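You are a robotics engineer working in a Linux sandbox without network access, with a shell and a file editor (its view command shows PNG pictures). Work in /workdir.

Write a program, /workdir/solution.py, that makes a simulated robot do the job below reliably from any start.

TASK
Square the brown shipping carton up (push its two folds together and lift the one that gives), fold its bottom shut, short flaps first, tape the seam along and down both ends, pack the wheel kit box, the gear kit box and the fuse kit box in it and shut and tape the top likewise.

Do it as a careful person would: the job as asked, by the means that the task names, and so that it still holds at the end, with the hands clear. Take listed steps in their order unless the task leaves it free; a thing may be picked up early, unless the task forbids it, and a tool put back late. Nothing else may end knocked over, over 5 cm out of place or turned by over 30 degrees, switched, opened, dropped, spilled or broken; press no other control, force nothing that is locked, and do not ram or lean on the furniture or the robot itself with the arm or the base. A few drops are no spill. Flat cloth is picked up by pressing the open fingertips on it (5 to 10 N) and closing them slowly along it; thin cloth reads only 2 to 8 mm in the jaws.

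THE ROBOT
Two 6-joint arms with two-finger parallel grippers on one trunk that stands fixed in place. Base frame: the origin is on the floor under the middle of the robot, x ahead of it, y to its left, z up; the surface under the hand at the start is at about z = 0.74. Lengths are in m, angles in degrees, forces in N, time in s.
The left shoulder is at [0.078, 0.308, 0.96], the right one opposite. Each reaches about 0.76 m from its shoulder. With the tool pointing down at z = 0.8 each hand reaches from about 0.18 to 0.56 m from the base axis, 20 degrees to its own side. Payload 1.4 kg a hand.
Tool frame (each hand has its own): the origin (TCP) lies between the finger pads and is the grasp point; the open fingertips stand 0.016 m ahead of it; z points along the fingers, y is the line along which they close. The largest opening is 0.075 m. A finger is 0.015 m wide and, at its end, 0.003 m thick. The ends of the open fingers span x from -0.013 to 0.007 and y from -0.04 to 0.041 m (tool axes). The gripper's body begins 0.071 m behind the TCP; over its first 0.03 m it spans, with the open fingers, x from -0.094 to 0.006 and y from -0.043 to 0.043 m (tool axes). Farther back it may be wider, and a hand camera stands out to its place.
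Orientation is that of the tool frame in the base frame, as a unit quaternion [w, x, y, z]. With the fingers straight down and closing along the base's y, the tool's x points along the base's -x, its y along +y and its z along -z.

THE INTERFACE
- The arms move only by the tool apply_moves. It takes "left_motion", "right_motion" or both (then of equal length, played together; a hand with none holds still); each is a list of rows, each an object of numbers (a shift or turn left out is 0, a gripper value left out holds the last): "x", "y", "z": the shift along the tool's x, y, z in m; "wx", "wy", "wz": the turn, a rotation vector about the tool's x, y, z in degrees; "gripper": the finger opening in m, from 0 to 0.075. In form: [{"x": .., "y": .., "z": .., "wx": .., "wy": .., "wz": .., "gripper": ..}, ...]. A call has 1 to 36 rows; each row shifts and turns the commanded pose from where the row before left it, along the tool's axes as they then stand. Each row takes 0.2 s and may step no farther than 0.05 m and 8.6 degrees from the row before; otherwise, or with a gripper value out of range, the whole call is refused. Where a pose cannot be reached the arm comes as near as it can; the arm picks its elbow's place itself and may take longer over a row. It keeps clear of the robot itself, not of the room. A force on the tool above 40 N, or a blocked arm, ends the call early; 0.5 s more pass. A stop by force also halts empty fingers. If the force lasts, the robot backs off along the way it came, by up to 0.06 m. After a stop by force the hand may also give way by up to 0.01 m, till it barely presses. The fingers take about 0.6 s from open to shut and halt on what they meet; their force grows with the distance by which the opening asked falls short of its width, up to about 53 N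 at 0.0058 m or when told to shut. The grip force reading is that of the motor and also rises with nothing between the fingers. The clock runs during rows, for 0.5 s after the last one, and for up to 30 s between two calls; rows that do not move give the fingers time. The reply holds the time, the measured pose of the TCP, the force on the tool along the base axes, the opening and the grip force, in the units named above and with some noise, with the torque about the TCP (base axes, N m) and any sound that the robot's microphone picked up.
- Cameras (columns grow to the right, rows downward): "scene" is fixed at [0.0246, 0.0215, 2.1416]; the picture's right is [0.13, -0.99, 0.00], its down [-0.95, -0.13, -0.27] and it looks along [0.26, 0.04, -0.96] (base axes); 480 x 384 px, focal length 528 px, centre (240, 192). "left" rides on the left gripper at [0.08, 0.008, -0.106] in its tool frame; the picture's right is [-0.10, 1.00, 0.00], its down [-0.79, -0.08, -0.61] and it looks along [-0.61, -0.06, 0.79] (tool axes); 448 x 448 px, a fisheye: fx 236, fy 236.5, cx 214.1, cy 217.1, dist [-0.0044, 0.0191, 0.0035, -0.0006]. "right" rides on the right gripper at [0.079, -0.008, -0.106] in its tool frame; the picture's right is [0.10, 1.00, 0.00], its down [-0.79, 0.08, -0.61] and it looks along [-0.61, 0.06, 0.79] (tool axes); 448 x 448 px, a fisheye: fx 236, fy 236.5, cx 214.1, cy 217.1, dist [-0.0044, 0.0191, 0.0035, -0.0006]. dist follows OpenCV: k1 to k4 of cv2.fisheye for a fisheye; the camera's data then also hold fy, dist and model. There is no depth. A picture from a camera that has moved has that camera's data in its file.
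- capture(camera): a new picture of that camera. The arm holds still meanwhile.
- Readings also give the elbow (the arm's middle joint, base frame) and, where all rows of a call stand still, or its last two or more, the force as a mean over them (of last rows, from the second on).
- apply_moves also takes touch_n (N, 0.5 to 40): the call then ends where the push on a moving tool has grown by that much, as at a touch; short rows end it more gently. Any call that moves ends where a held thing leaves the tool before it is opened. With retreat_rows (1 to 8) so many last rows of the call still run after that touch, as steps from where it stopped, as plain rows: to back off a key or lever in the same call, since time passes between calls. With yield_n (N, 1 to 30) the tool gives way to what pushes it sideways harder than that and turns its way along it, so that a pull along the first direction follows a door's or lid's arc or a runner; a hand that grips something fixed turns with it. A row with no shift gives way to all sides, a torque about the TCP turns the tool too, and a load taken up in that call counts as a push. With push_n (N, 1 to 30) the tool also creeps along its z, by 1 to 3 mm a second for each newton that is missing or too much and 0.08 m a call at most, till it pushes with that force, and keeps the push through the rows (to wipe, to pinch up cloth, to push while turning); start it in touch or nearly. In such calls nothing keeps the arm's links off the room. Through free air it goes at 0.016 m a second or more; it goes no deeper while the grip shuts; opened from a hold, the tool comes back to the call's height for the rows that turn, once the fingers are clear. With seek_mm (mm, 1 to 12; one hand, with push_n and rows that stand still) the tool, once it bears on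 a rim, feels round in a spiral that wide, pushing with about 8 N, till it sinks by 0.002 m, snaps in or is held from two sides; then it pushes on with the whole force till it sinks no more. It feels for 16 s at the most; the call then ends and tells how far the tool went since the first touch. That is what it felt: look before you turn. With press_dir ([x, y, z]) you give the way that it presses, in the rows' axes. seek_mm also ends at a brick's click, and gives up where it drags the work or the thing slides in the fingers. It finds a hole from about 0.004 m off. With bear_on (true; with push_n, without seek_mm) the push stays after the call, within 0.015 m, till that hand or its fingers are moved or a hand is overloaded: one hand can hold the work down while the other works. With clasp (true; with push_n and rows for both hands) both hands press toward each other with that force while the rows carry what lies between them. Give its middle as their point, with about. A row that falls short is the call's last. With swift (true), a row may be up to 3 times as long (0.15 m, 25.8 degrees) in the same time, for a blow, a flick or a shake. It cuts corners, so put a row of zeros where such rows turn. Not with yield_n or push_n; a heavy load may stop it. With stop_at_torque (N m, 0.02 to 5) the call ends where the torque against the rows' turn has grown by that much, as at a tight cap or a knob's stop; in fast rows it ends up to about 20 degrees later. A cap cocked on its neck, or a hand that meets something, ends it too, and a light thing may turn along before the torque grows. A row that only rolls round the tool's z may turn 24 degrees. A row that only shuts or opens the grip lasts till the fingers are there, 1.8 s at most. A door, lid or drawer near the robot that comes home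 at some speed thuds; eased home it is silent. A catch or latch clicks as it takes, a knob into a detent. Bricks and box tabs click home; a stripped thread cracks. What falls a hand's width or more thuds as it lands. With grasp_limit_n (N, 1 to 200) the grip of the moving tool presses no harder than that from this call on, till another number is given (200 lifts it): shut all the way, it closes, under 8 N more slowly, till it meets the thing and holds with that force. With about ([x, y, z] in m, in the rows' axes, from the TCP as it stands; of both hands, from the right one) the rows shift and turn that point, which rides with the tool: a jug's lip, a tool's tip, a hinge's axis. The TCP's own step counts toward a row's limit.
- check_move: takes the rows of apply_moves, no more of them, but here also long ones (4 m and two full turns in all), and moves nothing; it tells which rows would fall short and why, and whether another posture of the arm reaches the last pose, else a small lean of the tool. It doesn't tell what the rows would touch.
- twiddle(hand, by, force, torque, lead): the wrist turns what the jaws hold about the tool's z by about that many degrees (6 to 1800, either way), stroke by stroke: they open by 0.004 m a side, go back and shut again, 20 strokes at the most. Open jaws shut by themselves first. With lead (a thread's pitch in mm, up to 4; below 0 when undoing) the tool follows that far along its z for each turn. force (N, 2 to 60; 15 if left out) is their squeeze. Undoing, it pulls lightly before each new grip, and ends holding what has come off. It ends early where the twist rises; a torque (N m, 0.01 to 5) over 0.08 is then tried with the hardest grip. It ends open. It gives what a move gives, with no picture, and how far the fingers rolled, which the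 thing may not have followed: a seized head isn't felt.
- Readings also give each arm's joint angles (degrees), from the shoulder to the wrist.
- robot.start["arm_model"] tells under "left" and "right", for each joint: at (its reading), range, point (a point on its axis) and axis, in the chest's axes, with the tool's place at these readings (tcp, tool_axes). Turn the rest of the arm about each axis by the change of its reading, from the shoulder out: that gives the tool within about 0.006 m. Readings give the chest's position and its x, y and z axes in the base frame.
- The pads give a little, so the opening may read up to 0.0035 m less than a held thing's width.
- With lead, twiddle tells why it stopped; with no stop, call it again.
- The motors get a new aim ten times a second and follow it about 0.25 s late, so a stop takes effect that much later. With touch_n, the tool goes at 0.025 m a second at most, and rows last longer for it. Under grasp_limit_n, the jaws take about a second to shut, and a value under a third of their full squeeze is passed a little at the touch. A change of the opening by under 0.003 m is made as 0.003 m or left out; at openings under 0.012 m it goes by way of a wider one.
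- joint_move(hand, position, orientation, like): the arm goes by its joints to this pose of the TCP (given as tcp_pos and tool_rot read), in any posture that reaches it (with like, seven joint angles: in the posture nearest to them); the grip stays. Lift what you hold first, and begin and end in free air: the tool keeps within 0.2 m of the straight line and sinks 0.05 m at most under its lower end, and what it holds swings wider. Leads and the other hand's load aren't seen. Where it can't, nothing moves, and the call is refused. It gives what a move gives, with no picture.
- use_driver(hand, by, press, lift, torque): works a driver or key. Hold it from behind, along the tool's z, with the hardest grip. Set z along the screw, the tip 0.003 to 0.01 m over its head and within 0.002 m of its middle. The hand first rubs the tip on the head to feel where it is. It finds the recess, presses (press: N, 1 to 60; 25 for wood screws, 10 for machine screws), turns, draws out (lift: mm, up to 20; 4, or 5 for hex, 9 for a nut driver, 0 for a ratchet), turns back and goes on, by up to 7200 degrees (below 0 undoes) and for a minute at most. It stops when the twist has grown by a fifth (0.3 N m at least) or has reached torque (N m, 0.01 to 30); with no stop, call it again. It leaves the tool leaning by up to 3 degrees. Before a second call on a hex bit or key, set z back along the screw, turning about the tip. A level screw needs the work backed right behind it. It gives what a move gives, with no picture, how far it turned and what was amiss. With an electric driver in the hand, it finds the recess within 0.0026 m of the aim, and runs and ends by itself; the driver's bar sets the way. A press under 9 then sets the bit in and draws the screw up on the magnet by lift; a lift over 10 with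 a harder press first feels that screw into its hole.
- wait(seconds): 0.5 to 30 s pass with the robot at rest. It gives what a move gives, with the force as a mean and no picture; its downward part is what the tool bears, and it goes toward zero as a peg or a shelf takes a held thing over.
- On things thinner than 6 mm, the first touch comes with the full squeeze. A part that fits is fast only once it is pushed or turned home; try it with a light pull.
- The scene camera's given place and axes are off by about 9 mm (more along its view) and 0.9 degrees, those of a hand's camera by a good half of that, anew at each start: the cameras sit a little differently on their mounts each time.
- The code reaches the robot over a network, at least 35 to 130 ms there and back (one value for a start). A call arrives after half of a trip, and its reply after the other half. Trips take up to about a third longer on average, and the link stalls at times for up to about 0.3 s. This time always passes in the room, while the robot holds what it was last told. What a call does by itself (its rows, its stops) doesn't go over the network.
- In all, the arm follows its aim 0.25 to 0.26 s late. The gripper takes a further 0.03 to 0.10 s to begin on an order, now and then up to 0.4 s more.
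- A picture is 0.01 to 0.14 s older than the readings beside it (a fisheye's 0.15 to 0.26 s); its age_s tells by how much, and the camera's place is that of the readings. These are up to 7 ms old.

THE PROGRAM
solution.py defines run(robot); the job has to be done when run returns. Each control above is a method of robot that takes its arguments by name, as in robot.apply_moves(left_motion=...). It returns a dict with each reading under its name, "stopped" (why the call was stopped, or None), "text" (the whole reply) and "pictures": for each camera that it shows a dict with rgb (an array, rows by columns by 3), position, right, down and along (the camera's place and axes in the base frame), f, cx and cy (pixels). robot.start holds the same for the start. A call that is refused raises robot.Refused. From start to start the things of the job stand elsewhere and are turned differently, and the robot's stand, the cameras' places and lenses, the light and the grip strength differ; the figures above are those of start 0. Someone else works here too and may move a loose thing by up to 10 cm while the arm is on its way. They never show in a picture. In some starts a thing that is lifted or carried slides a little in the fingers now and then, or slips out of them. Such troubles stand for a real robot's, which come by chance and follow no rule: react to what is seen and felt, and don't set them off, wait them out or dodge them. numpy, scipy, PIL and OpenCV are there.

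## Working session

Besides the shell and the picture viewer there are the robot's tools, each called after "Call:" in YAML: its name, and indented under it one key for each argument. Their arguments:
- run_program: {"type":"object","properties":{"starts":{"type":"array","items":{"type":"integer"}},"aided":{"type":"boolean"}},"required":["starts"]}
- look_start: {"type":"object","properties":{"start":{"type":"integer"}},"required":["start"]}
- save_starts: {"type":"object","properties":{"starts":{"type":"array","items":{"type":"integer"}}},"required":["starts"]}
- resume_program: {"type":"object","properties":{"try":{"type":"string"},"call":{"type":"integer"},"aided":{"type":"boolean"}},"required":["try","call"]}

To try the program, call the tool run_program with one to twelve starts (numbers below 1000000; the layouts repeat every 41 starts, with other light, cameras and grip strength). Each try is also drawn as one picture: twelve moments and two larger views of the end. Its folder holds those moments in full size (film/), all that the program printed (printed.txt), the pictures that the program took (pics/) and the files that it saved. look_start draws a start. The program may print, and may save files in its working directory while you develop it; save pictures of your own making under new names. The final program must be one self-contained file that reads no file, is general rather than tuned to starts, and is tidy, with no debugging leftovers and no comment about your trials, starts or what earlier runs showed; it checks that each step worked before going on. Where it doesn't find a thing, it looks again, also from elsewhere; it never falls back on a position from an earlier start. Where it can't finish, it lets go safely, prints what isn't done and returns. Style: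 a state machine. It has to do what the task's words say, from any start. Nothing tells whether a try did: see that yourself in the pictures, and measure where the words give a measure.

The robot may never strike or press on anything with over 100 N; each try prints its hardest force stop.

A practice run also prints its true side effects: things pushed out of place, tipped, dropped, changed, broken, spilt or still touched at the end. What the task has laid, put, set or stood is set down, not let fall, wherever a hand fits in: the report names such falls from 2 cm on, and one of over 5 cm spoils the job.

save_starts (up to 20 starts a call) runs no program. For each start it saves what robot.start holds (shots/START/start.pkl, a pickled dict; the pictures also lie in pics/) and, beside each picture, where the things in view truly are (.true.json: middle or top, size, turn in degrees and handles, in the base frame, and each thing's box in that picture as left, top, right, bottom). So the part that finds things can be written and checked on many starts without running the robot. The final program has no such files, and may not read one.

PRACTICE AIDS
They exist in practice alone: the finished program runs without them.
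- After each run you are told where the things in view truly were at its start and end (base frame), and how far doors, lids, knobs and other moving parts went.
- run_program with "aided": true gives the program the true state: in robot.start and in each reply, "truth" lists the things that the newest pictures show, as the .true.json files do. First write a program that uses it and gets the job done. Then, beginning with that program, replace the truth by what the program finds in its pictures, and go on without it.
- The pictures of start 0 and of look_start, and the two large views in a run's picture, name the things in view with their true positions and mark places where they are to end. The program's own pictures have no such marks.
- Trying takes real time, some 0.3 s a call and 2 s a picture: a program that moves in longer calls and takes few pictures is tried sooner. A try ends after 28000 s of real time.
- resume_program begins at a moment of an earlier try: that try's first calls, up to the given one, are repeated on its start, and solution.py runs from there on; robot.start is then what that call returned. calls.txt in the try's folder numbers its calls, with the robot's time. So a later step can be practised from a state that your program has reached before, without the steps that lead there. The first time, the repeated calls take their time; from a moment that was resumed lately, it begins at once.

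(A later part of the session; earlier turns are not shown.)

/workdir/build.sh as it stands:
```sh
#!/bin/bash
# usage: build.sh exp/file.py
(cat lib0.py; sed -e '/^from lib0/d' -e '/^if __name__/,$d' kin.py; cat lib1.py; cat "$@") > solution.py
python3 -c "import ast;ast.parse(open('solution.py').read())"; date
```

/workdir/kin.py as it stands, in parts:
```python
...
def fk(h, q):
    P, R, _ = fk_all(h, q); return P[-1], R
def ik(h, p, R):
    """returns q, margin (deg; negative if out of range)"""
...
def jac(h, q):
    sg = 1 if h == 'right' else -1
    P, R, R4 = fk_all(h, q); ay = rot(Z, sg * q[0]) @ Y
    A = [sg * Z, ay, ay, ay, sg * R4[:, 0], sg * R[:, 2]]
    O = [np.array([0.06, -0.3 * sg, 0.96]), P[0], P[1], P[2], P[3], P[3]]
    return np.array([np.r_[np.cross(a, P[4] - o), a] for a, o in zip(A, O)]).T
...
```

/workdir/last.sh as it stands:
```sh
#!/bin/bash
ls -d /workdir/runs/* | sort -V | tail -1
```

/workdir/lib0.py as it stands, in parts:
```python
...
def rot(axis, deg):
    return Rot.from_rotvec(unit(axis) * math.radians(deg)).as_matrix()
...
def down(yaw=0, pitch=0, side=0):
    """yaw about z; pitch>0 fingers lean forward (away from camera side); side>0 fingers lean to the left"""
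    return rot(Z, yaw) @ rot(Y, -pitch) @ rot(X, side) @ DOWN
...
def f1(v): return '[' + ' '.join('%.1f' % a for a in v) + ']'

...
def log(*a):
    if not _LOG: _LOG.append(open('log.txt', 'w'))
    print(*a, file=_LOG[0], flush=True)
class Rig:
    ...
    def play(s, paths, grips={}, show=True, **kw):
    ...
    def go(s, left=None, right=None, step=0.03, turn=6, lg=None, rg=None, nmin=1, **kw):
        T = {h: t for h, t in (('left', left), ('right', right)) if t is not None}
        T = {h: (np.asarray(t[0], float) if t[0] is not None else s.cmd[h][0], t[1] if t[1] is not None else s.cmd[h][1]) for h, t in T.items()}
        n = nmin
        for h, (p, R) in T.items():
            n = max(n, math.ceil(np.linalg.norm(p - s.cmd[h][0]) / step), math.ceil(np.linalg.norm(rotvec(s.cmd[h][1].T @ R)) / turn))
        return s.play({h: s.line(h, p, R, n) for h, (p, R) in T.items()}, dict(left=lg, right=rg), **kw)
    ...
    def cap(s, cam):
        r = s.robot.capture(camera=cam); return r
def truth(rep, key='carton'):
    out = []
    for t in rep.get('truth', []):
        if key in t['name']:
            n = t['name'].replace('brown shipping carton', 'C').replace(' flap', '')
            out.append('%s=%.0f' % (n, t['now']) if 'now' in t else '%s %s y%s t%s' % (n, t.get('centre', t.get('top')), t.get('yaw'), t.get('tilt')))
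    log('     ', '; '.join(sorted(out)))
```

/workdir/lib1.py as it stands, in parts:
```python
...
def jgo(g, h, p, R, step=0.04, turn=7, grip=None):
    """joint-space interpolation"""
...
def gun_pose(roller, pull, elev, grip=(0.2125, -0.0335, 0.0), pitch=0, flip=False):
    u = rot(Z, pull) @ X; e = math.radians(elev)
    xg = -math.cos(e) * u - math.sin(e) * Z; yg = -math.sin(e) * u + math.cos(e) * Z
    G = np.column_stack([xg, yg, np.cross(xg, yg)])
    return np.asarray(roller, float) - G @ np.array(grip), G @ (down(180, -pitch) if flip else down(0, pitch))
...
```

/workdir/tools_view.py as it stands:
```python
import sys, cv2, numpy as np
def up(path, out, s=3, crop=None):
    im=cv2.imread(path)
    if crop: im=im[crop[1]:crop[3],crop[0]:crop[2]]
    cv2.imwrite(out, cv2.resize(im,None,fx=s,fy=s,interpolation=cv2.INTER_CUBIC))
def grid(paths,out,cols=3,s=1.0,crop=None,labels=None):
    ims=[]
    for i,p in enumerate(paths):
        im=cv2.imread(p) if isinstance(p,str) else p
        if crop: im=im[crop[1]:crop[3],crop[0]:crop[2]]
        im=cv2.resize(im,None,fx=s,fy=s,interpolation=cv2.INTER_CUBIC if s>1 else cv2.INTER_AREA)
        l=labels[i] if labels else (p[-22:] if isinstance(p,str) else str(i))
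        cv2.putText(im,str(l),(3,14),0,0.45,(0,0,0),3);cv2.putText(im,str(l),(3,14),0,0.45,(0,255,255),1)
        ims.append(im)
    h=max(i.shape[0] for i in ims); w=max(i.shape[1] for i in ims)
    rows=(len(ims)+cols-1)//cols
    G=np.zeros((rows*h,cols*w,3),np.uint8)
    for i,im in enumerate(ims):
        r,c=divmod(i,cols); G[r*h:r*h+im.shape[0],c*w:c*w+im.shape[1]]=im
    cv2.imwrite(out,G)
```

View /workdir/v/a.png

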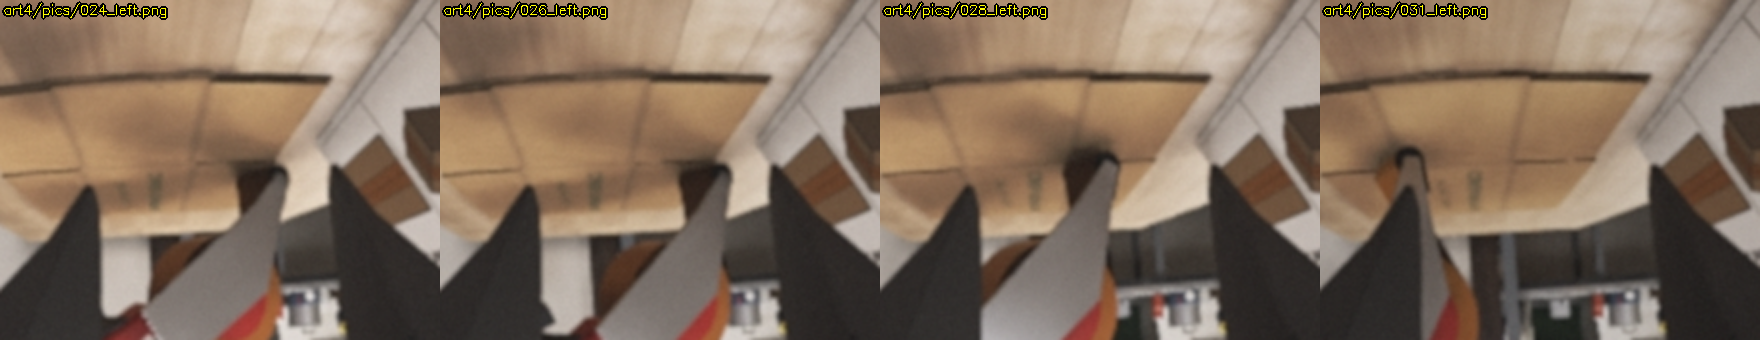

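```bash
cd /workdir; cat > t_stiff.py <<'EOF'
from kin import *
import sys,json,glob
for d in sys.argv[1:]:
  for l in open(d+'/data.jsonl'):
    r=json.loads(l); h=r['h']; q=np.delete(r['q'],2); qc,m=ik(h,r['cp'],np.array(r['cR']))
    tau=jac(h,q).T@np.r_[r['F'],r['T']]
    print(h[0],r['t'],f1(q-qc),np.round(tau,2),np.round(tau/np.radians(q-qc),0))
EOF
python3 t_stiff.py runs/009_start4; python3 -c "
from tools_view import *
import glob
f=sorted(glob.glob('runs/009_start4/pics/*scene.png'))[-2:]
grid(f,'v/a.png',2,3.5,(220,120,440,300))
"
```

```text
r 32.0 [-0.2 -1.3 -0.1 -1.3 0.4 -2.1] [-0.17 -1.88 -1.26 -1.07  0.11 -0.4 ] [ 51.  82. 570.  48.  16.  11.]
r 32.9 [0.2 0.5 0.2 -7.3 2.2 -5.0] [ 0.04  0.53  0.28 -0.04  0.19 -0.63] [ 11.  63. 105.   0.   5.   7.]
r 33.9 [0.2 -0.4 -0.3 -9.4 2.6 -6.1] [ 0.54 -0.79 -0.88 -0.8   0.04 -0.87] [183. 129. 196.   5.   1.   8.]
r 36.1 [-0.1 -0.3 -1.5 -7.8 1.3 -6.2] [-0.47 -0.98 -1.47 -0.9   0.43 -0.86] [189. 177.  56.   7.  19.   8.]
r 39.2 [0.1 1.7 3.1 1.8 1.1 0.9] [-0.22  2.78  3.32  1.56  0.36  0.19] [-218.   93.   61.   49.   19.   12.]
```

View /workdir/v/a.png

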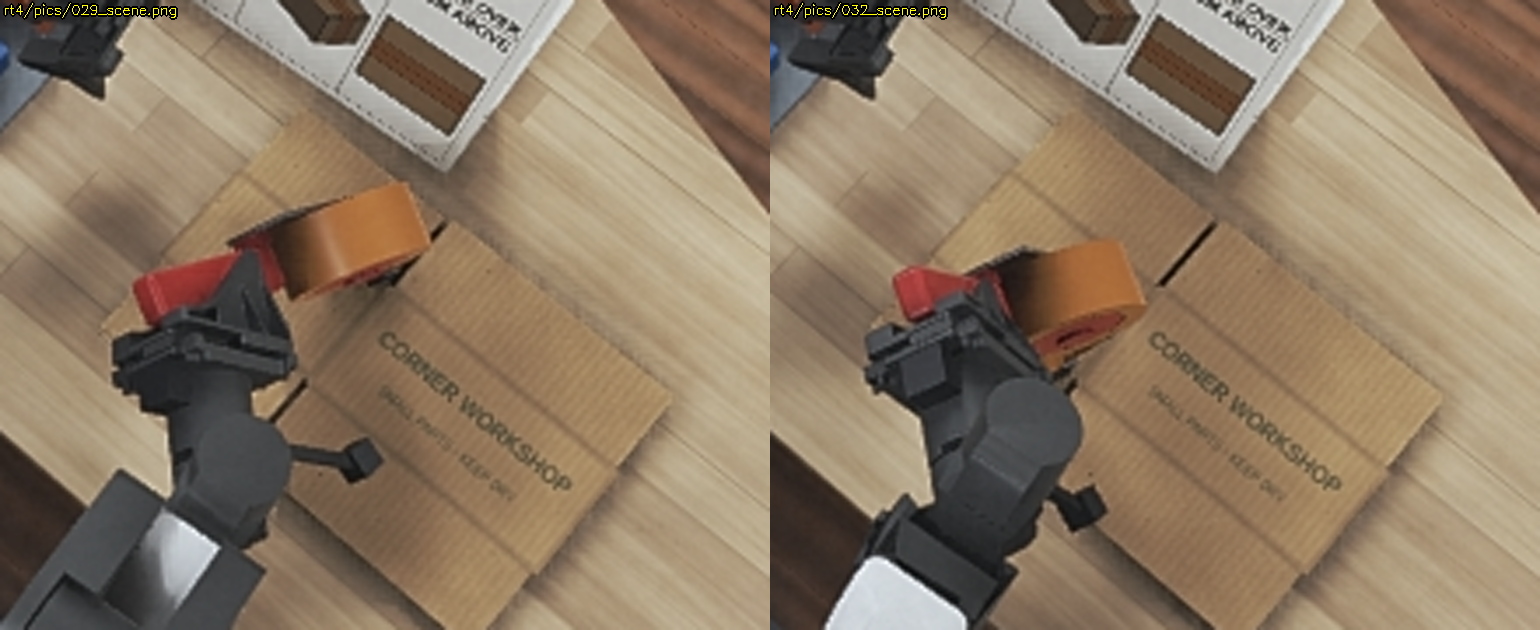

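```bash
cd /workdir; cat > exp/e6.py <<'EOF'
def run(robot):
    g = Rig(robot)
    for R in (down(0), down(0, 40)):
        g.go(right=([0.33, -0.3, 0.80], R), rg=0.0)
        for z in (0.77, 0.755, 0.745, 0.735, 0.725, 0.725, 0.715, 0.705, 0.725, 0.745, 0.8):
            g.go(right=([0.33, -0.3, z], R), step=0.01)
    g.go(right=([0.33, -0.3, 0.70], R), step=0.02)
    g.go(right=([0.33, -0.3, 0.70], R), step=0.02)
    g.go(right=([0.33, -0.3, 0.80], R), step=0.02)
EOF
./build.sh exp/e6.py; sed -i 's/print(h\[0\],r\[.t.\],/print(h[0],r["t"],"%.3f"%r["cp"][2],"%.3f"%fk(h,q)[0][2],r["F"][2],/' t_stiff.py
```

```text
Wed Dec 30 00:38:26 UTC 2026
```

Call:
run_program:
  starts: [4]

```text
start 4: the program ran to its end; ended at 34 s after 27 calls; force stops 8, the hardest at 89 N; side effects: none; picture: runs/010_start4/film.png
truly, at the start (base frame, m): brown shipping carton middle [0.508, -0.215, 0.742], turned -91.0 degrees; wheel kit box middle [0.475, 0.135, 0.765], turned -90.0 degrees; brown shipping carton inside top [0.463, -0.215, 0.818], turned -91.0 degrees; gear kit box middle [0.567, 0.135, 0.768], turned -90.0 degrees; fuse kit box middle [0.387, 0.135, 0.762], turned -90.0 degrees; oak board middle [0.4, 0.39, 0.865], turned -90.0 degrees; battery lead middle [0.494, 0.573, 0.854], turned -90.0 degrees; battery lead middle [0.53, 0.573, 0.854], turned -90.0 degrees; sanding block middle [0.56, 0.35, 0.865], turned -90.0 degrees; brown shipping carton left bottom flap middle [0.423, -0.179, 0.748], turned to 0.0 degrees (shut 90.0, open 0.0); brown shipping carton front bottom flap middle [0.419, -0.214, 0.742], turned to 0.0 degrees (shut 90.0, open 0.0); brown shipping carton left wall middle [0.508, -0.18, 0.748], turned to 2.0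 degrees (shut 90.0, open 0.0); brown shipping carton back bottom flap middle [0.417, -0.364, 0.751], turned to 0.0 degrees (shut 90.0, open 0.0); heat gun switch middle [0.71, 0.53, 0.9], turned to -7.0 degrees (shut -7.0, open 7.0); wax tin middle [0.7, 0.34, 0.862], turned -90.0 degrees; brown shipping carton back wall middle [0.506, -0.365, 0.751], turned to 178.0 degrees (shut 90.0, open 0.0)
truly, at the end (base frame, m): brown shipping carton middle [0.508, -0.215, 0.742], turned -91.0 degrees; wheel kit box middle [0.475, 0.135, 0.765], turned -90.0 degrees; brown shipping carton inside top [0.463, -0.215, 0.818], turned -91.0 degrees; gear kit box middle [0.567, 0.135, 0.768], turned -90.0 degrees; fuse kit box middle [0.387, 0.135, 0.762], turned -90.0 degrees; brown shipping carton back bottom flap middle [0.417, -0.364, 0.751], turned to 0.0 degrees (shut 90.0, open 0.0); oak board middle [0.4, 0.39, 0.865], turned -90.0 degrees; brown shipping carton front bottom flap middle [0.419, -0.214, 0.742], turned to 0.0 degrees (shut 90.0, open 0.0); brown shipping carton right bottom flap middle [0.421, -0.399, 0.744], turned to -0.0 degrees (shut 90.0, open 0.0); brown shipping carton left bottom flap middle [0.423, -0.179, 0.748], turned to 0.0 degrees (shut 90.0, open 0.0); battery lead middle [0.494, 0.573, 0.854], turned -90.0 degrees; brown shipping carton back wall middle [0.506, -0.365, 0.751], turned to 178.0 degrees (shut 90.0, open 0.0); battery lead middle [0.53, 0.573, 0.854], turned -90.0 degrees; brown shipping carton left wall middle [0.508, -0.18, 0.748], turned to 2.0 degrees (shut 90.0, open 0.0); sanding block middle [0.56, 0.35, 0.865], turned -90.0 degrees; brown shipping carton back top flap middle [0.595, -0.366, 0.751], turned to 0.0 degrees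 (shut 90.0, open 0.0)
truly, parts that move: brown shipping carton left bottom flap turns from 90 (shut) to 0 (open) degrees: 0 at the start, 0 to 0 on the way, 0 at the end; brown shipping carton front bottom flap turns from 90 (shut) to 0 (open) degrees: 0 at the start, 0 to 0 on the way, 0 at the end; brown shipping carton left wall turns from 90 (shut) to 0 (open) degrees: 2 at the start, 2 to 2 on the way, 2 at the end; brown shipping carton back bottom flap turns from 90 (shut) to 0 (open) degrees: 0 at the start, 0 to 0 on the way, 0 at the end; heat gun switch turns from -7 (shut) to 7 (open) degrees: -7 at the start, -7 to -7 on the way, -7 at the end; brown shipping carton back wall turns from 90 (shut) to 0 (open) degrees: 178 at the start, 178 to 178 on the way, 178 at the end; brown shipping carton back top flap turns from 90 (shut) to 0 (open) degrees: 0 at the start, 0 to 0 on the way, 0 at the end; brown shipping carton front top flap turns from 90 (shut) to 0 (open) degrees: 0 at the start, 0 to 0 on the way, 0 at the end
```

```bash
cd /workdir; D=$(./last.sh); python3 t_stiff.py $D | sed 's/  */ /g'; grep '>>' $D/log.txt
```

```text
r 2.4 0.800 0.807 2.0 [0.3 -0.9 -0.3 2.1 -0.3 1.3] [ 0.13 -0.53 -0.58 -0.03 -0.16 0.12] [ 25. 32. 103. -1. 30. 5.]
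r 3.7 0.770 0.776 2.9 [0.2 -1.0 -0.4 1.1 -0.3 0.4] [ 0.22 -0.57 -0.13 0.31 -0.14 0.07] [62. 33. 19. 16. 27. 10.]
r 4.7 0.755 0.761 2.0 [0.2 -1.0 -0.5 1.1 -0.3 0.3] [ 0.05 -0.48 -0.29 0.1 -0.05 0.01] [15. 28. 34. 6. 9. 2.]
r 5.6 0.745 0.755 8.9 [0.2 -1.8 -0.7 1.8 -0.3 0.3] [ 0.28 -2.1 -0.81 0.55 -0.21 0.11] [80. 68. 69. 17. 40. 20.]
r 6.6 0.735 0.755 18.1 [0.1 -3.5 -1.0 3.9 -0.3 0.3] [ 0.27 -4.05 -1.06 1.4 -0.26 0.12] [157. 66. 63. 21. 50. 22.]
r 7.5 0.725 0.755 26.3 [0.2 -5.1 -1.5 6.4 -0.3 0.3] [ 0.1 -6.14 -1.85 1.8 -0.18 0.04] [28. 69. 73. 16. 34. 8.]
r 8.3 0.725 0.755 26.1 [0.2 -5.1 -1.5 6.4 -0.3 0.3] [ 0.04 -5.89 -1.4 2.03 -0.03 0.03] [13. 66. 55. 18. 7. 6.]
r 9.2 0.715 0.753 32.4 [0.2 -6.2 -2.0 8.8 -0.3 0.3] [-0.01 -7.37 -1.86 2.49 -0.16 0.06] [-4. 69. 54. 16. 30. 11.]
r 10.5 0.705 0.755 5.2 [0.3 -8.1 -2.7 11.7 -0.5 0.4] [-0.02 -1.3 -0.5 0.28 -0.03 -0.04] [-5. 9. 11. 1. 3. -5.]
r 11.9 0.725 0.755 27.6 [0.1 -4.3 -2.7 7.8 -0.6 0.3] [ 0.44 -7.18 -3.65 1.11 -0.35 0.21] [250. 95. 79. 8. 33. 41.]
r 13.0 0.745 0.756 11.7 [0.1 -1.0 -1.9 3.2 -0.6 0.3] [ 0.37 -3.88 -3.36 -0.54 -0.29 0.16] [215. 231. 103. -9. 27. 31.]
r 14.8 0.800 0.788 -2.7 [0.1 1.7 1.3 -1.6 -0.4 0.1] [ 0.36 0.73 0.6 -0.02 -0.3 0.07] [206. 25. 27. 1. 43. 39.]
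r 16.9 0.800 0.793 -2.6 [0.3 1.7 -0.8 1.9 0.0 0.1] [ 0.01 0.02 -1.2 -0.57 -0.03 0.03] [ 2. 1. 82. -17. -inf 17.]
r 18.3 0.770 0.768 4.4 [0.1 -0.1 -0.4 2.0 -0.1 0.0] [ 0.31 -1.06 -0.97 -0.49 -0.22 0.11] [175. 438. 155. -14. 124. inf]
r 19.2 0.755 0.753 4.1 [0.1 -0.4 -0.4 2.1 -0.1 0.0] [ 0.14 -1.24 -1.33 -0.72 -0.12 0.04] [ 81. 191. 213. -19. 69. inf]
r 20.2 0.745 0.747 11.2 [0.1 -1.5 0.2 1.7 -0.1 0.0] [ 0.06 -1.75 0.34 -0.31 -0.09 0.07] [ 37. 67. 99. -10. 51. inf]
r 21.1 0.735 0.745 32.3 [-0.1 -3.4 2.3 -0.8 -0.3 0.0] [ 0.27 -3.82 4.21 -0.09 -0.18 0.13] [-152. 65. 103. 6. 35. inf]
r 22.0 0.725 0.746 -2.4 [0.0 -6.6 3.7 -0.3 -0.3 0.0] [ 0.16 1.15 1.68 0.85 -0.07 0.02] [ inf -10. 26. -146. 13. inf]
r 23.3 0.725 0.746 2.1 [0.1 -5.9 4.1 -1.9 -0.3 0.0] [ 0.15 0.19 1.4 0.39 -0.08 0.03] [ 83. -2. 19. -11. 16. inf]
r 24.6 0.715 0.745 -3.5 [0.1 -8.4 5.7 -2.4 -0.3 0.0] [-0.17 1.22 1.39 0.81 0.13 -0.04] [-96. -8. 14. -19. -25. -inf]
r 25.9 0.705 0.745 -3.1 [0.0 -10.1 7.5 -4.0 -0.3 0.0] [ 0.15 1.47 1.95 1.09 -0.06 -0. ] [ inf -8. 15. -15. 11. -inf]
r 27.3 0.725 0.745 5.2 [0.1 -3.9 5.3 -6.6 -0.3 0.0] [ 0.09 -0.47 1.01 0.04 -0.01 -0.02] [ 52. 7. 11. -0. 2. -inf]
r 28.1 0.745 0.747 7.3 [0.0 0.7 2.0 -4.7 -0.3 0.0] [ 0.09 0.12 3.23 0.94 -0.07 -0.02] [ inf 9. 93. -11. 13. -inf]
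r 29.8 0.800 0.796 -2.9 [-0.1 1.6 0.8 -3.0 -0.3 0.0] [ 0.01 0.76 0.92 0.41 -0.04 0.02] [-6. 28. 69. -8. 8. inf]
r 31.3 0.700 0.748 -4.1 [-0.1 -22.9 1.9 23.1 -0.4 0.0] [ 0.01 1.37 1.65 0.85 0.05 -0.02] [ -5. -3. 49. 2. -7. -inf]
r 32.4 0.700 0.747 -0.9 [-0.1 -21.8 3.3 19.2 -0.4 0.1] [ 0.19 0.86 1.66 0.76 -0.09 0.02] [-110. -2. 29. 2. 13. 14.]
r 33.5 0.800 0.800 -3.8 [0.1 1.0 0.3 -2.4 -0.3 0.1] [-0.18 0.94 1.06 0.47 0.09 -0.05] [-102. 56. 232. -11. -17. -27.]
   >> ['stops so far: 1, the hardest at 43 N', 'stopped in row 2 (right hand): the force on the tool passed its limit at 43 N (the readings are from after the stop); the commanded pose is now the measured one']
   >> ['stops so far: 1, the hardest at 43 N']
   >> ['stops so far: 1, the hardest at 43 N']
   >> ['stops so far: 1, the hardest at 43 N']
   >> ['stops so far: 1, the hardest at 43 N']
   >> ['stops so far: 1, the hardest at 43 N']
   >> ['stops so far: 1, the hardest at 43 N']
   >> ['stops so far: 1, the hardest at 43 N']
   >> ['stops so far: 1, the hardest at 43 N']
   >> ['stops so far: 2, the hardest at 53 N', 'stopped in row 2 (right hand): the force on the tool passed its limit at 53 N (the readings are from after the stop); the commanded pose is now the measured one']
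   >> ['stops so far: 3, the hardest at 60 N', 'stopped in row 3 (right hand): the force on the tool passed its limit at 60 N (the readings are from after the stop); the commanded pose is now the measured one']
   >> ['stops so far: 4, the hardest at 60 N', 'stopped in row 4 (right hand): the force on the tool passed its limit at 48 N (the readings are from after the stop); the commanded pose is now the measured one']
   >> ['stops so far: 5, the hardest at 60 N', 'stopped in row 4 (right hand): the force on the tool passed its limit at 57 N (the readings are from after the stop); the commanded pose is now the measured one']
   >> ['stops so far: 6, the hardest at 60 N', 'stopped in row 3 (right hand): the force on the tool passed its limit at 48 N (the readings are from after the stop); the commanded pose is now the measured one']
   >> ['stops so far: 6, the hardest at 60 N']
   >> ['stops so far: 6, the hardest at 60 N']
   >> ['stops so far: 7, the hardest at 89 N', 'stopped in row 5 (right hand): the force on the tool passed its limit at 89 N (the readings are from after the stop); the commanded pose is now the measured one']
   >> ['stops so far: 8, the hardest at 89 N', 'stopped in row 3 (right hand): the force on the tool passed its limit at 49 N (the readings are from after the stop); the commanded pose is now the measured one']
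   >> ['stops so far: 8, the hardest at 89 N']/workdir/t_stiff.py:7: RuntimeWarning: divide by zero encountered in divide
  print(h[0],r["t"],"%.3f"%r["cp"][2],"%.3f"%fk(h,q)[0][2],r["F"][2],f1(q-qc),np.round(tau,2),np.round(tau/np.radians(q-qc),0))
```

```bash
cd /workdir
cat >> lib1.py <<'EOF'
KP = np.array([70, 68, 65, 13, 12, 10.])
def ff(h, p, R, loads):
    """command pose which settles at (p, R) under loads [(point, force on the tool)]"""
    q, m = ik(h, p, R); w = np.zeros(6)
    for pt, f in loads: w += np.r_[f, np.cross(pt - p, f)]
    return fk(h, q - np.degrees(jac(h, q).T @ w / KP))
def gun_cmd(h, roller, pull, elev, gp, force, roll=0):
    p, R = gun_pose(roller, pull, elev, *gp)
    u = rot(Z, pull) @ X; S = rot(u, roll); p = roller + S @ (p - roller); R = S @ R
    com, _ = gun_pose(roller, pull, elev, (0.125, -0.05, 0))
    return ff(h, p, R, [(com, np.array([0, 0, -4.3])), (roller, np.asarray(force, float))])
def gun_keys(g, h, keys, pull, gp, step=0.01, turn=4, **kw):
    """keys: list of (roller, elev, force, roll); first is the present one"""
    path = []
    for a, b in zip(keys, keys[1:]):
        n = max(1, math.ceil(np.linalg.norm(b[0] - a[0]) / step), math.ceil(abs(b[1] - a[1]) / turn), math.ceil(np.linalg.norm(b[2] - a[2]) / 1.5))
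        for k in range(1, n + 1):
            r, e, f, ro = [x + (y - x) * k / n for x, y in zip(a, b)]
            path.append(gun_cmd(h, r, pull, e, gp, f, ro))
    m = min(ik(h, *p)[1] for p in path)
    if m < 0: log('!! margin', m)
    return g.play({h: path}, **kw)
EOF
cat > exp/e7.py <<'EOF'
def run(robot):
    g = Rig(robot)
    g.cmd['right'] = (np.array([0.493, -0.562, 0.769]) + rot(Z, 19) @ np.array([-0.05, -0.017, 0]) + 0.13 * Z, rot(Z, 19) @ down(180, -20))
    pull = 140; u = rot(Z, pull) @ X; C = np.array([0.55, -0.27, 0.765]); gp = ((0.19, -0.0335, 0), 20, True); O = 0 * Z
    jgo(g, 'right', *gun_cmd('right', C - 0.05 * u + 0.05 * Z, pull, 45, gp, O))
    g.go(left=([0.54, -0.02, 0.85], down(-75, 35)))
    truth(g.cap('left'), 'tape')
    K = [(C - 0.05 * u + 0.05 * Z, 45, O, 0), (C - 0.05 * u, 45, O, 0), (C - 0.05 * u, 45, 8 * Z, 0), (C - 0.02 * u, 45, 8 * Z, 0), (C - 0.02 * u, 45, 14 * Z, 0), (C + 0.01 * u, 45, 14 * Z, 0), (C + 0.04 * u, 60, 14 * Z, 0), (C + 0.04 * u, 60, O, 0), (C + 0.04 * u + 0.04 * Z, 60, O, 0)]
    for a, b in zip(K, K[1:]):
        gun_keys(g, 'right', [a, b], pull, gp)
        truth(g.cap('left'), 'tape')
    g.cap('scene')
EOF
./build.sh exp/e7.py
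```

```text
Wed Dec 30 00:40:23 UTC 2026
```

Call:
resume_program:
  try: "008_start4"
  call: 11
  aided: true

```text
start 4: the program crashed; ended at 34 s after 12 calls; force stops 0; side effects: order gun is still touched; picture: runs/011_start4/film.png
truly, at the start (base frame, m): brown shipping carton middle [0.508, -0.215, 0.742], turned -91.0 degrees; wheel kit box middle [0.475, 0.135, 0.765], turned -90.0 degrees; brown shipping carton inside top [0.463, -0.215, 0.818], turned -91.0 degrees; gear kit box middle [0.567, 0.135, 0.768], turned -90.0 degrees; fuse kit box middle [0.387, 0.135, 0.762], turned -90.0 degrees; oak board middle [0.4, 0.39, 0.865], turned -90.0 degrees; battery lead middle [0.494, 0.573, 0.854], turned -90.0 degrees; battery lead middle [0.53, 0.573, 0.854], turned -90.0 degrees; sanding block middle [0.56, 0.35, 0.865], turned -90.0 degrees; brown shipping carton left bottom flap middle [0.423, -0.179, 0.748], turned to 0.0 degrees (shut 90.0, open 0.0); brown shipping carton front bottom flap middle [0.419, -0.214, 0.742], turned to 0.0 degrees (shut 90.0, open 0.0); brown shipping carton left wall middle [0.508, -0.18, 0.748], turned to 2.0 degrees (shut 90.0, open 0.0); brown shipping carton back bottom flap middle [0.417, -0.364, 0.751], turned to 0.0 degrees (shut 90.0, open 0.0); heat gun switch middle [0.71, 0.53, 0.9], turned to -7.0 degrees (shut -7.0, open 7.0); wax tin middle [0.7, 0.34, 0.862], turned -90.0 degrees; brown shipping carton back wall middle [0.506, -0.365, 0.751], turned to 178.0 degrees (shut 90.0, open 0.0)
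truly, at the end (base frame, m): brown shipping carton middle [0.508, -0.215, 0.742], turned -91.0 degrees; wheel kit box middle [0.475, 0.135, 0.765], turned -90.0 degrees; brown shipping carton inside top [0.463, -0.215, 0.819], turned -91.0 degrees; gear kit box middle [0.567, 0.135, 0.768], turned -90.0 degrees; fuse kit box middle [0.387, 0.135, 0.762], turned -90.0 degrees; red tape gun middle [0.512, -0.246, 0.9], turned -35.0 degrees; brown shipping carton left wall middle [0.508, -0.18, 0.748], turned to 2.0 degrees (shut 90.0, open 0.0); brown shipping carton left bottom flap middle [0.423, -0.179, 0.748], turned to 0.0 degrees (shut 90.0, open 0.0); brown shipping carton front bottom flap middle [0.419, -0.214, 0.742], turned to 0.0 degrees (shut 90.0, open 0.0); carton leaflet middle [0.744, -0.015, 0.873], turned -86.0 degrees; brown shipping carton left top flap middle [0.593, -0.181, 0.748], turned to 0.0 degrees (shut 90.0, open 0.0); order board middle [0.475, 0.135, 0.744], turned -90.0 degrees; brown shipping carton front top flap middle [0.597, -0.216, 0.742], turned to 0.0 degrees (shut 90.0, open 0.0); brown shipping carton back wall middle [0.506, -0.365, 0.751], turned to 178.0 degrees (shut 90.0, open 0.0); brown shipping carton back bottom flap middle [0.417, -0.364, 0.751], turned to 0.0 degrees (shut 90.0, open 0.0); brown shipping carton back top flap middle [0.595, -0.366, 0.751], turned to 0.5 degrees (shut 90.0, open 0.0)
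truly, parts that move: brown shipping carton left bottom flap turns from 90 (shut) to 0 (open) degrees: 0 at the start, 0 to 0 on the way, 0 at the end; brown shipping carton front bottom flap turns from 90 (shut) to 0 (open) degrees: 0 at the start, 0 to 0 on the way, 0 at the end; brown shipping carton left wall turns from 90 (shut) to 0 (open) degrees: 2 at the start, 2 to 2 on the way, 2 at the end; brown shipping carton back bottom flap turns from 90 (shut) to 0 (open) degrees: 0 at the start, 0 to 0 on the way, 0 at the end; heat gun switch turns from -7 (shut) to 7 (open) degrees: -7 at the start, -7 to -7 on the way, -7 at the end; brown shipping carton back wall turns from 90 (shut) to 0 (open) degrees: 178 at the start, 178 to 178 on the way, 178 at the end; brown shipping carton left top flap turns from 90 (shut) to 0 (open) degrees: 0 at the start, 0 to 0 on the way, 0 at the end; brown shipping carton back top flap turns from 90 (shut) to 0 (open) degrees: 0 at the start, 0 to 0.5 on the way, 0.5 at the end
Traceback (most recent call last):
  File "solution.py", line 186, in run
    gun_keys(g, 'right', [a, b], pull, gp)
    ~~~~~~~~^^^^^^^^^^^^^^^^^^^^^^^^^^^^^^
  File "solution.py", line 176, in gun_keys
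    return g.play({h: path}, **kw)
           ~~~~~~^^^^^^^^^^^^^^^^^
  File "solution.py", line 51, in play
    s.last = s.robot.apply_moves(**args, **kw)
             ~~~~~~~~~~~~~~~~~~~^^^^^^^^^^^^^^
Refused: row 1 steps farther than a row can; nothing moved
```

```bash
cd /workdir; D=$(./last.sh); cat $D/log.txt | cut -c1-170; python3 -c "
from tools_view import *
import glob
f=sorted(glob.glob('$D/pics/*left.png'))[-8:]
grid(f,'v/a.png',4,2.0,(110,100,330,270))
"
```

```text
t25.1 r p[0.5034 -0.2350 0.9627] e[-12.9 -3.9 -56.1] er[2.8 13.5 -2.2] F[6.1 -0.9 -4.6] T[0.2, 0.44, -0.14] g0.0218/57 q[1, 4, 139, -33, 58, -54] 
t27.1 l p[0.5483 -0.0285 0.8612] e[8.3 -8.5 11.2] er[-2.7 -2.5 -1.9] F[-10.1 4.7 -2.2] T[-0.06, -0.02, -0.09] g0.0750/0 q[29, 60, 45, 46, 64, -41] 
      red tape gun [0.534, -0.269, 0.945] y-37.0 t92
t28.9 r p[0.5032 -0.2345 0.9231] e[-15.2 -3.4 -43.3] er[1.9 11.2 -1.6] F[0.7 -0.8 -0.2] T[0.2, 0.44, -0.08] g0.0218/57 q[1, 12, 144, -47, 57, -56] 
      red tape gun [0.534, -0.269, 0.905] y-36.0 t93
t30.7 r p[0.5004 -0.2339 0.9165] e[20.4 -4.7 38.1] er[-2.5 -9.3 -0.0] F[-0.2 -0.5 6.2] T[-0.45, -0.18, -0.08] g0.0218/57 q[1, 13, 145, -49, 57, -55] 
      red tape gun [0.533, -0.268, 0.901] y-36.0 t94
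t31.9 r p[0.4814 -0.2135 0.9139] e[24.0 -2.4 34.4] er[-2.7 -10.0 1.1] F[4.3 -0.1 0.8] T[-0.42, -0.46, 0.07] g0.0218/57 q[5, 11, 149, -53, 60, -55] 
      red tape gun [0.515, -0.247, 0.9] y-35.0 t94
t33.8 r p[0.4784 -0.2134 0.9133] e[63.4 -1.2 88.9] er[-5.1 -25.8 3.2] F[-0.4 0.0 -1.3] T[-0.15, -0.05, -0.06] g0.0218/58 q[5, 11, 150, -55, 60, -55] stopped in row 4 (rig
   >> ['stops so far: 1', 'stopped in row 4 (right hand): the arm was blocked; the commanded pose is now the measured one']
      red tape gun [0.512, -0.246, 0.9] y-35.0 t94
```

View /workdir/v/a.png

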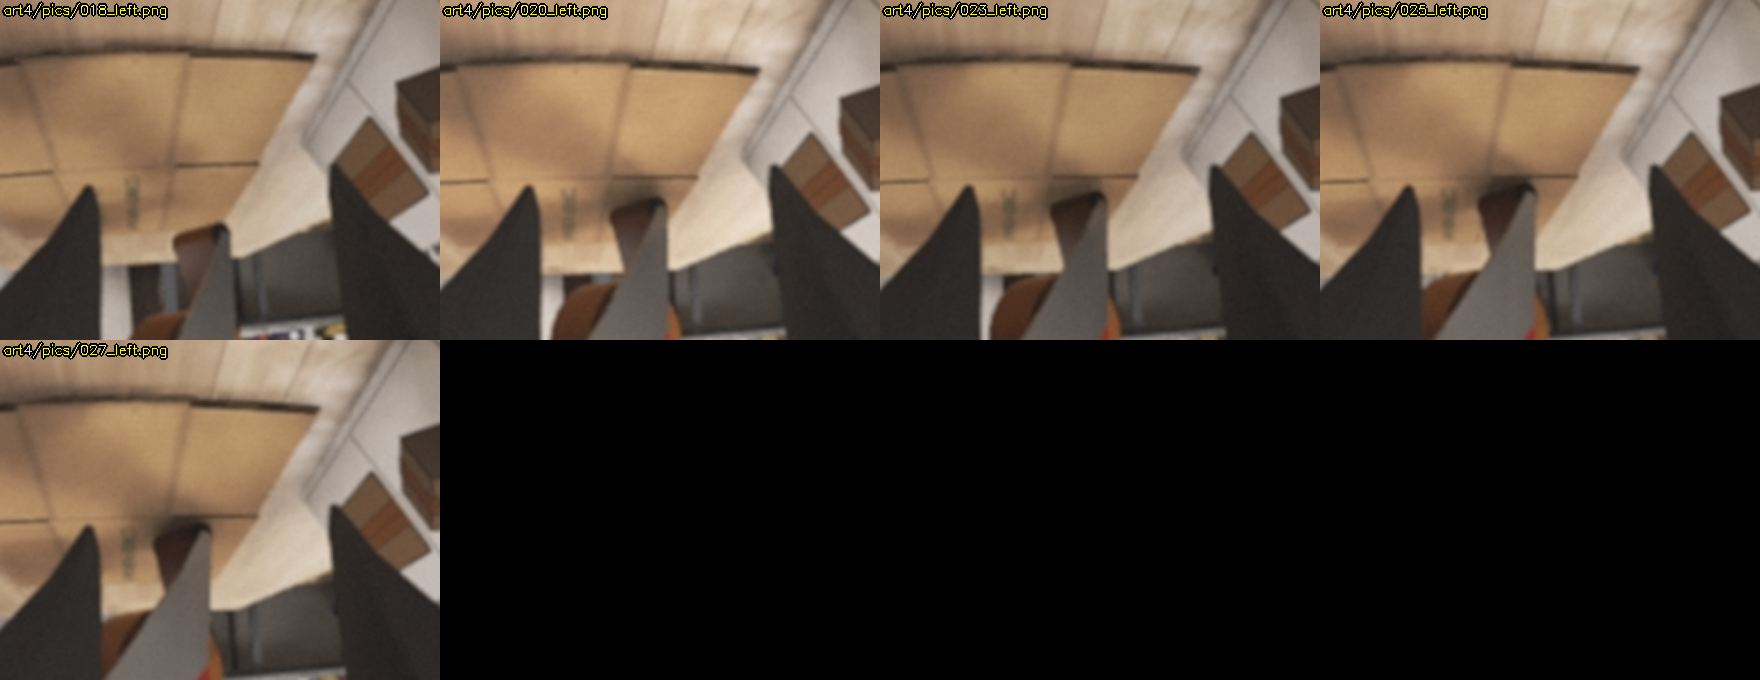

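```bash
cd /workdir
cat > exp/e8.py <<'EOF'
def run(robot):
    g = Rig(robot)
    g.cmd['right'] = (np.array([0.493, -0.562, 0.769]) + rot(Z, 19) @ np.array([-0.05, -0.017, 0]) + 0.13 * Z, rot(Z, 19) @ down(180, -20))
    pull = 135; u = rot(Z, pull) @ X; C = np.array([0.54, -0.28, 0.765]); gp = ((0.19, -0.0335, 0), 20, True); O = 0 * Z; F = 8 * Z
    jgo(g, 'right', *gun_cmd('right', C - 0.07 * u + 0.05 * Z, pull, 45, gp, O))
    g.go(left=([0.54, -0.02, 0.85], down(-75, 35)))
    K = [(C - 0.07 * u + 0.05 * Z, 45, O, 0), (C - 0.07 * u, 45, F, 0), (C - 0.05 * u, 45, F, 4), (C - 0.03 * u, 45, F, 8), (C - 0.01 * u, 65, F, 4), (C + 0.01 * u, 85, F, 4), (C + 0.03 * u, 105, F, 4), (C + 0.05 * u, 120, F, 4), (C + 0.06 * u + 0.04 * Z, 90, O, 0)]
    for a, b in zip(K, K[1:]):
        if not gun_keys(g, 'right', [a, b], pull, gp): break
        truth(g.cap('left'), 'tape')
    g.cap('scene')
EOF
./build.sh exp/e8.py
```

```text
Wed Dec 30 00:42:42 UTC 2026
```

Call:
resume_program:
  try: "008_start4"
  call: 11
  aided: true

```text
start 4: the program ran to its end; ended at 40 s after 19 calls; force stops 0; side effects: order gun is still touched; picture: runs/012_start4/film.png
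truly, at the start (base frame, m): brown shipping carton middle [0.508, -0.215, 0.742], turned -91.0 degrees; wheel kit box middle [0.475, 0.135, 0.765], turned -90.0 degrees; brown shipping carton inside top [0.463, -0.215, 0.818], turned -91.0 degrees; gear kit box middle [0.567, 0.135, 0.768], turned -90.0 degrees; fuse kit box middle [0.387, 0.135, 0.762], turned -90.0 degrees; oak board middle [0.4, 0.39, 0.865], turned -90.0 degrees; battery lead middle [0.494, 0.573, 0.854], turned -90.0 degrees; battery lead middle [0.53, 0.573, 0.854], turned -90.0 degrees; sanding block middle [0.56, 0.35, 0.865], turned -90.0 degrees; brown shipping carton left bottom flap middle [0.423, -0.179, 0.748], turned to 0.0 degrees (shut 90.0, open 0.0); brown shipping carton front bottom flap middle [0.419, -0.214, 0.742], turned to 0.0 degrees (shut 90.0, open 0.0); brown shipping carton left wall middle [0.508, -0.18, 0.748], turned to 2.0 degrees (shut 90.0, open 0.0); brown shipping carton back bottom flap middle [0.417, -0.364, 0.751], turned to 0.0 degrees (shut 90.0, open 0.0); heat gun switch middle [0.71, 0.53, 0.9], turned to -7.0 degrees (shut -7.0, open 7.0); wax tin middle [0.7, 0.34, 0.862], turned -90.0 degrees; brown shipping carton back wall middle [0.506, -0.365, 0.751], turned to 178.0 degrees (shut 90.0, open 0.0)
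truly, at the end (base frame, m): brown shipping carton middle [0.508, -0.215, 0.742], turned -91.0 degrees; wheel kit box middle [0.475, 0.135, 0.765], turned -90.0 degrees; brown shipping carton inside top [0.463, -0.215, 0.818], turned -91.0 degrees; gear kit box middle [0.567, 0.135, 0.768], turned -90.0 degrees; fuse kit box middle [0.387, 0.135, 0.762], turned -90.0 degrees; red tape gun middle [0.527, -0.274, 0.944], turned 76.0 degrees; carton leaflet middle [0.744, -0.015, 0.873], turned -86.0 degrees; brown shipping carton left wall middle [0.508, -0.18, 0.748], turned to 2.0 degrees (shut 90.0, open 0.0); brown shipping carton left top flap middle [0.593, -0.181, 0.748], turned to 0.0 degrees (shut 90.0, open 0.0); order board middle [0.475, 0.135, 0.744], turned -90.0 degrees; brown shipping carton left bottom flap middle [0.423, -0.179, 0.748], turned to 0.0 degrees (shut 90.0, open 0.0); brown shipping carton front top flap middle [0.597, -0.216, 0.742], turned to 0.0 degrees (shut 90.0, open 0.0); brown shipping carton front bottom flap middle [0.419, -0.214, 0.742], turned to 0.0 degrees (shut 90.0, open 0.0); brown shipping carton back wall middle [0.506, -0.365, 0.751], turned to 178.0 degrees (shut 90.0, open 0.0); brown shipping carton back top flap middle [0.595, -0.366, 0.751], turned to 0.5 degrees (shut 90.0, open 0.0); brown shipping carton back bottom flap middle [0.417, -0.364, 0.751], turned to 0.0 degrees (shut 90.0, open 0.0)
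truly, parts that move: brown shipping carton left bottom flap turns from 90 (shut) to 0 (open) degrees: 0 at the start, 0 to 0 on the way, 0 at the end; brown shipping carton front bottom flap turns from 90 (shut) to 0 (open) degrees: 0 at the start, 0 to 0 on the way, 0 at the end; brown shipping carton left wall turns from 90 (shut) to 0 (open) degrees: 2 at the start, 2 to 2 on the way, 2 at the end; brown shipping carton back bottom flap turns from 90 (shut) to 0 (open) degrees: 0 at the start, 0 to 0 on the way, 0 at the end; heat gun switch turns from -7 (shut) to 7 (open) degrees: -7 at the start, -7 to -7 on the way, -7 at the end; brown shipping carton back wall turns from 90 (shut) to 0 (open) degrees: 178 at the start, 178 to 178 on the way, 178 at the end; brown shipping carton right bottom flap turns from 90 (shut) to 0 (open) degrees: -0 at the start, -0 to -0 on the way, -0 at the end; brown shipping carton back top flap turns from 90 (shut) to 0 (open) degrees: 0 at the start, 0 to 0.5 on the way, 0.5 at the end
```

```bash
cd /workdir; D=$(./last.sh); cat $D/log.txt | cut -c1-170; python3 -c "
from tools_view import *
import glob
f=sorted(glob.glob('$D/pics/*left.png'))[-8:]
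grid(f,'v/a.png',4,2.0,(110,100,330,270))
"
```

```text
t25.2 r p[0.5125 -0.2554 0.9633] e[-11.5 -3.5 -56.3] er[3.0 12.8 -1.7] F[6.6 -1.2 -4.7] T[0.23, 0.44, -0.13] g0.0218/57 q[-1, 4, 138, -34, 61, -54] 
t27.2 l p[0.5489 -0.0288 0.8611] e[8.9 -8.8 11.1] er[-2.6 -2.4 -2.2] F[-9.6 4.4 -2.1] T[-0.06, -0.02, -0.09] g0.0750/0 q[29, 61, 44, 46, 64, -42] 
t28.9 r p[0.5074 -0.2543 0.9165] e[19.3 -5.8 38.5] er[-2.5 -8.8 -0.0] F[0.1 -1.1 5.9] T[-0.4, -0.18, -0.03] g0.0218/57 q[-1, 13, 144, -50, 60, -54] 
      red tape gun [0.537, -0.292, 0.901] y-41.0 t94
t29.9 r p[0.5021 -0.2298 0.9137] e[21.0 -2.1 34.2] er[-1.9 -10.4 1.0] F[1.2 -1.2 -0.9] T[-0.46, -0.52, 0.07] g0.0218/57 q[4, 12, 144, -47, 65, -56] 
      red tape gun [0.532, -0.267, 0.9] y-42.0 t91
t31.1 r p[0.4979 -0.2078 0.9145] e[23.2 -0.9 33.7] er[-1.2 -10.1 0.8] F[0.0 -1.2 -1.2] T[-0.3, -0.6, 0.09] g0.0218/57 q[9, 10, 143, -40, 70, -56] 
      red tape gun [0.527, -0.247, 0.9] y-46.0 t88
t32.7 r p[0.5195 -0.2475 0.9427] e[16.0 -5.7 24.5] er[-3.3 -8.1 -0.2] F[-2.8 1.0 1.3] T[-0.27, -0.33, -0.03] g0.0218/57 q[-1, 9, 130, -22, 58, -45] 
      red tape gun [0.541, -0.279, 0.913] y-46.0 t90
t34.3 r p[0.5593 -0.2834 0.9543] e[11.8 -5.5 19.4] er[-2.9 -6.1 -0.8] F[-4.7 1.4 1.7] T[-0.17, -0.08, -0.04] g0.0218/57 q[-9, 19, 110, -5, 47, -36] 
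      red tape gun [0.571, -0.307, 0.913] y-47.0 t90
t35.9 r p[0.5954 -0.3171 0.9485] e[6.0 -1.4 24.4] er[-1.0 -4.4 -0.3] F[-6.1 3.3 3.4] T[0.07, 0.15, -0.01] g0.0218/57 q[-15, 34, 88, 10, 36, -28] 
      red tape gun [0.596, -0.329, 0.899] y124.0 t91
t37.3 r p[0.6084 -0.3303 0.9259] e[-2.0 6.1 28.0] er[2.6 -1.2 0.3] F[-6.6 3.9 3.9] T[0.38, 0.45, -0.02] g0.0218/57 q[-18, 46, 72, 20, 28, -20] 
      red tape gun [0.596, -0.327, 0.874] y130.0 t91
t39.5 r p[0.5204 -0.2607 0.9906] e[-10.1 -0.2 -35.7] er[2.2 8.8 -0.7] F[7.0 -2.8 -2.8] T[0.1, 0.21, 0.06] g0.0218/57 q[-10, 12, 112, 0, 39, -25] 
      red tape gun [0.526, -0.273, 0.944] y79.0 t94
```

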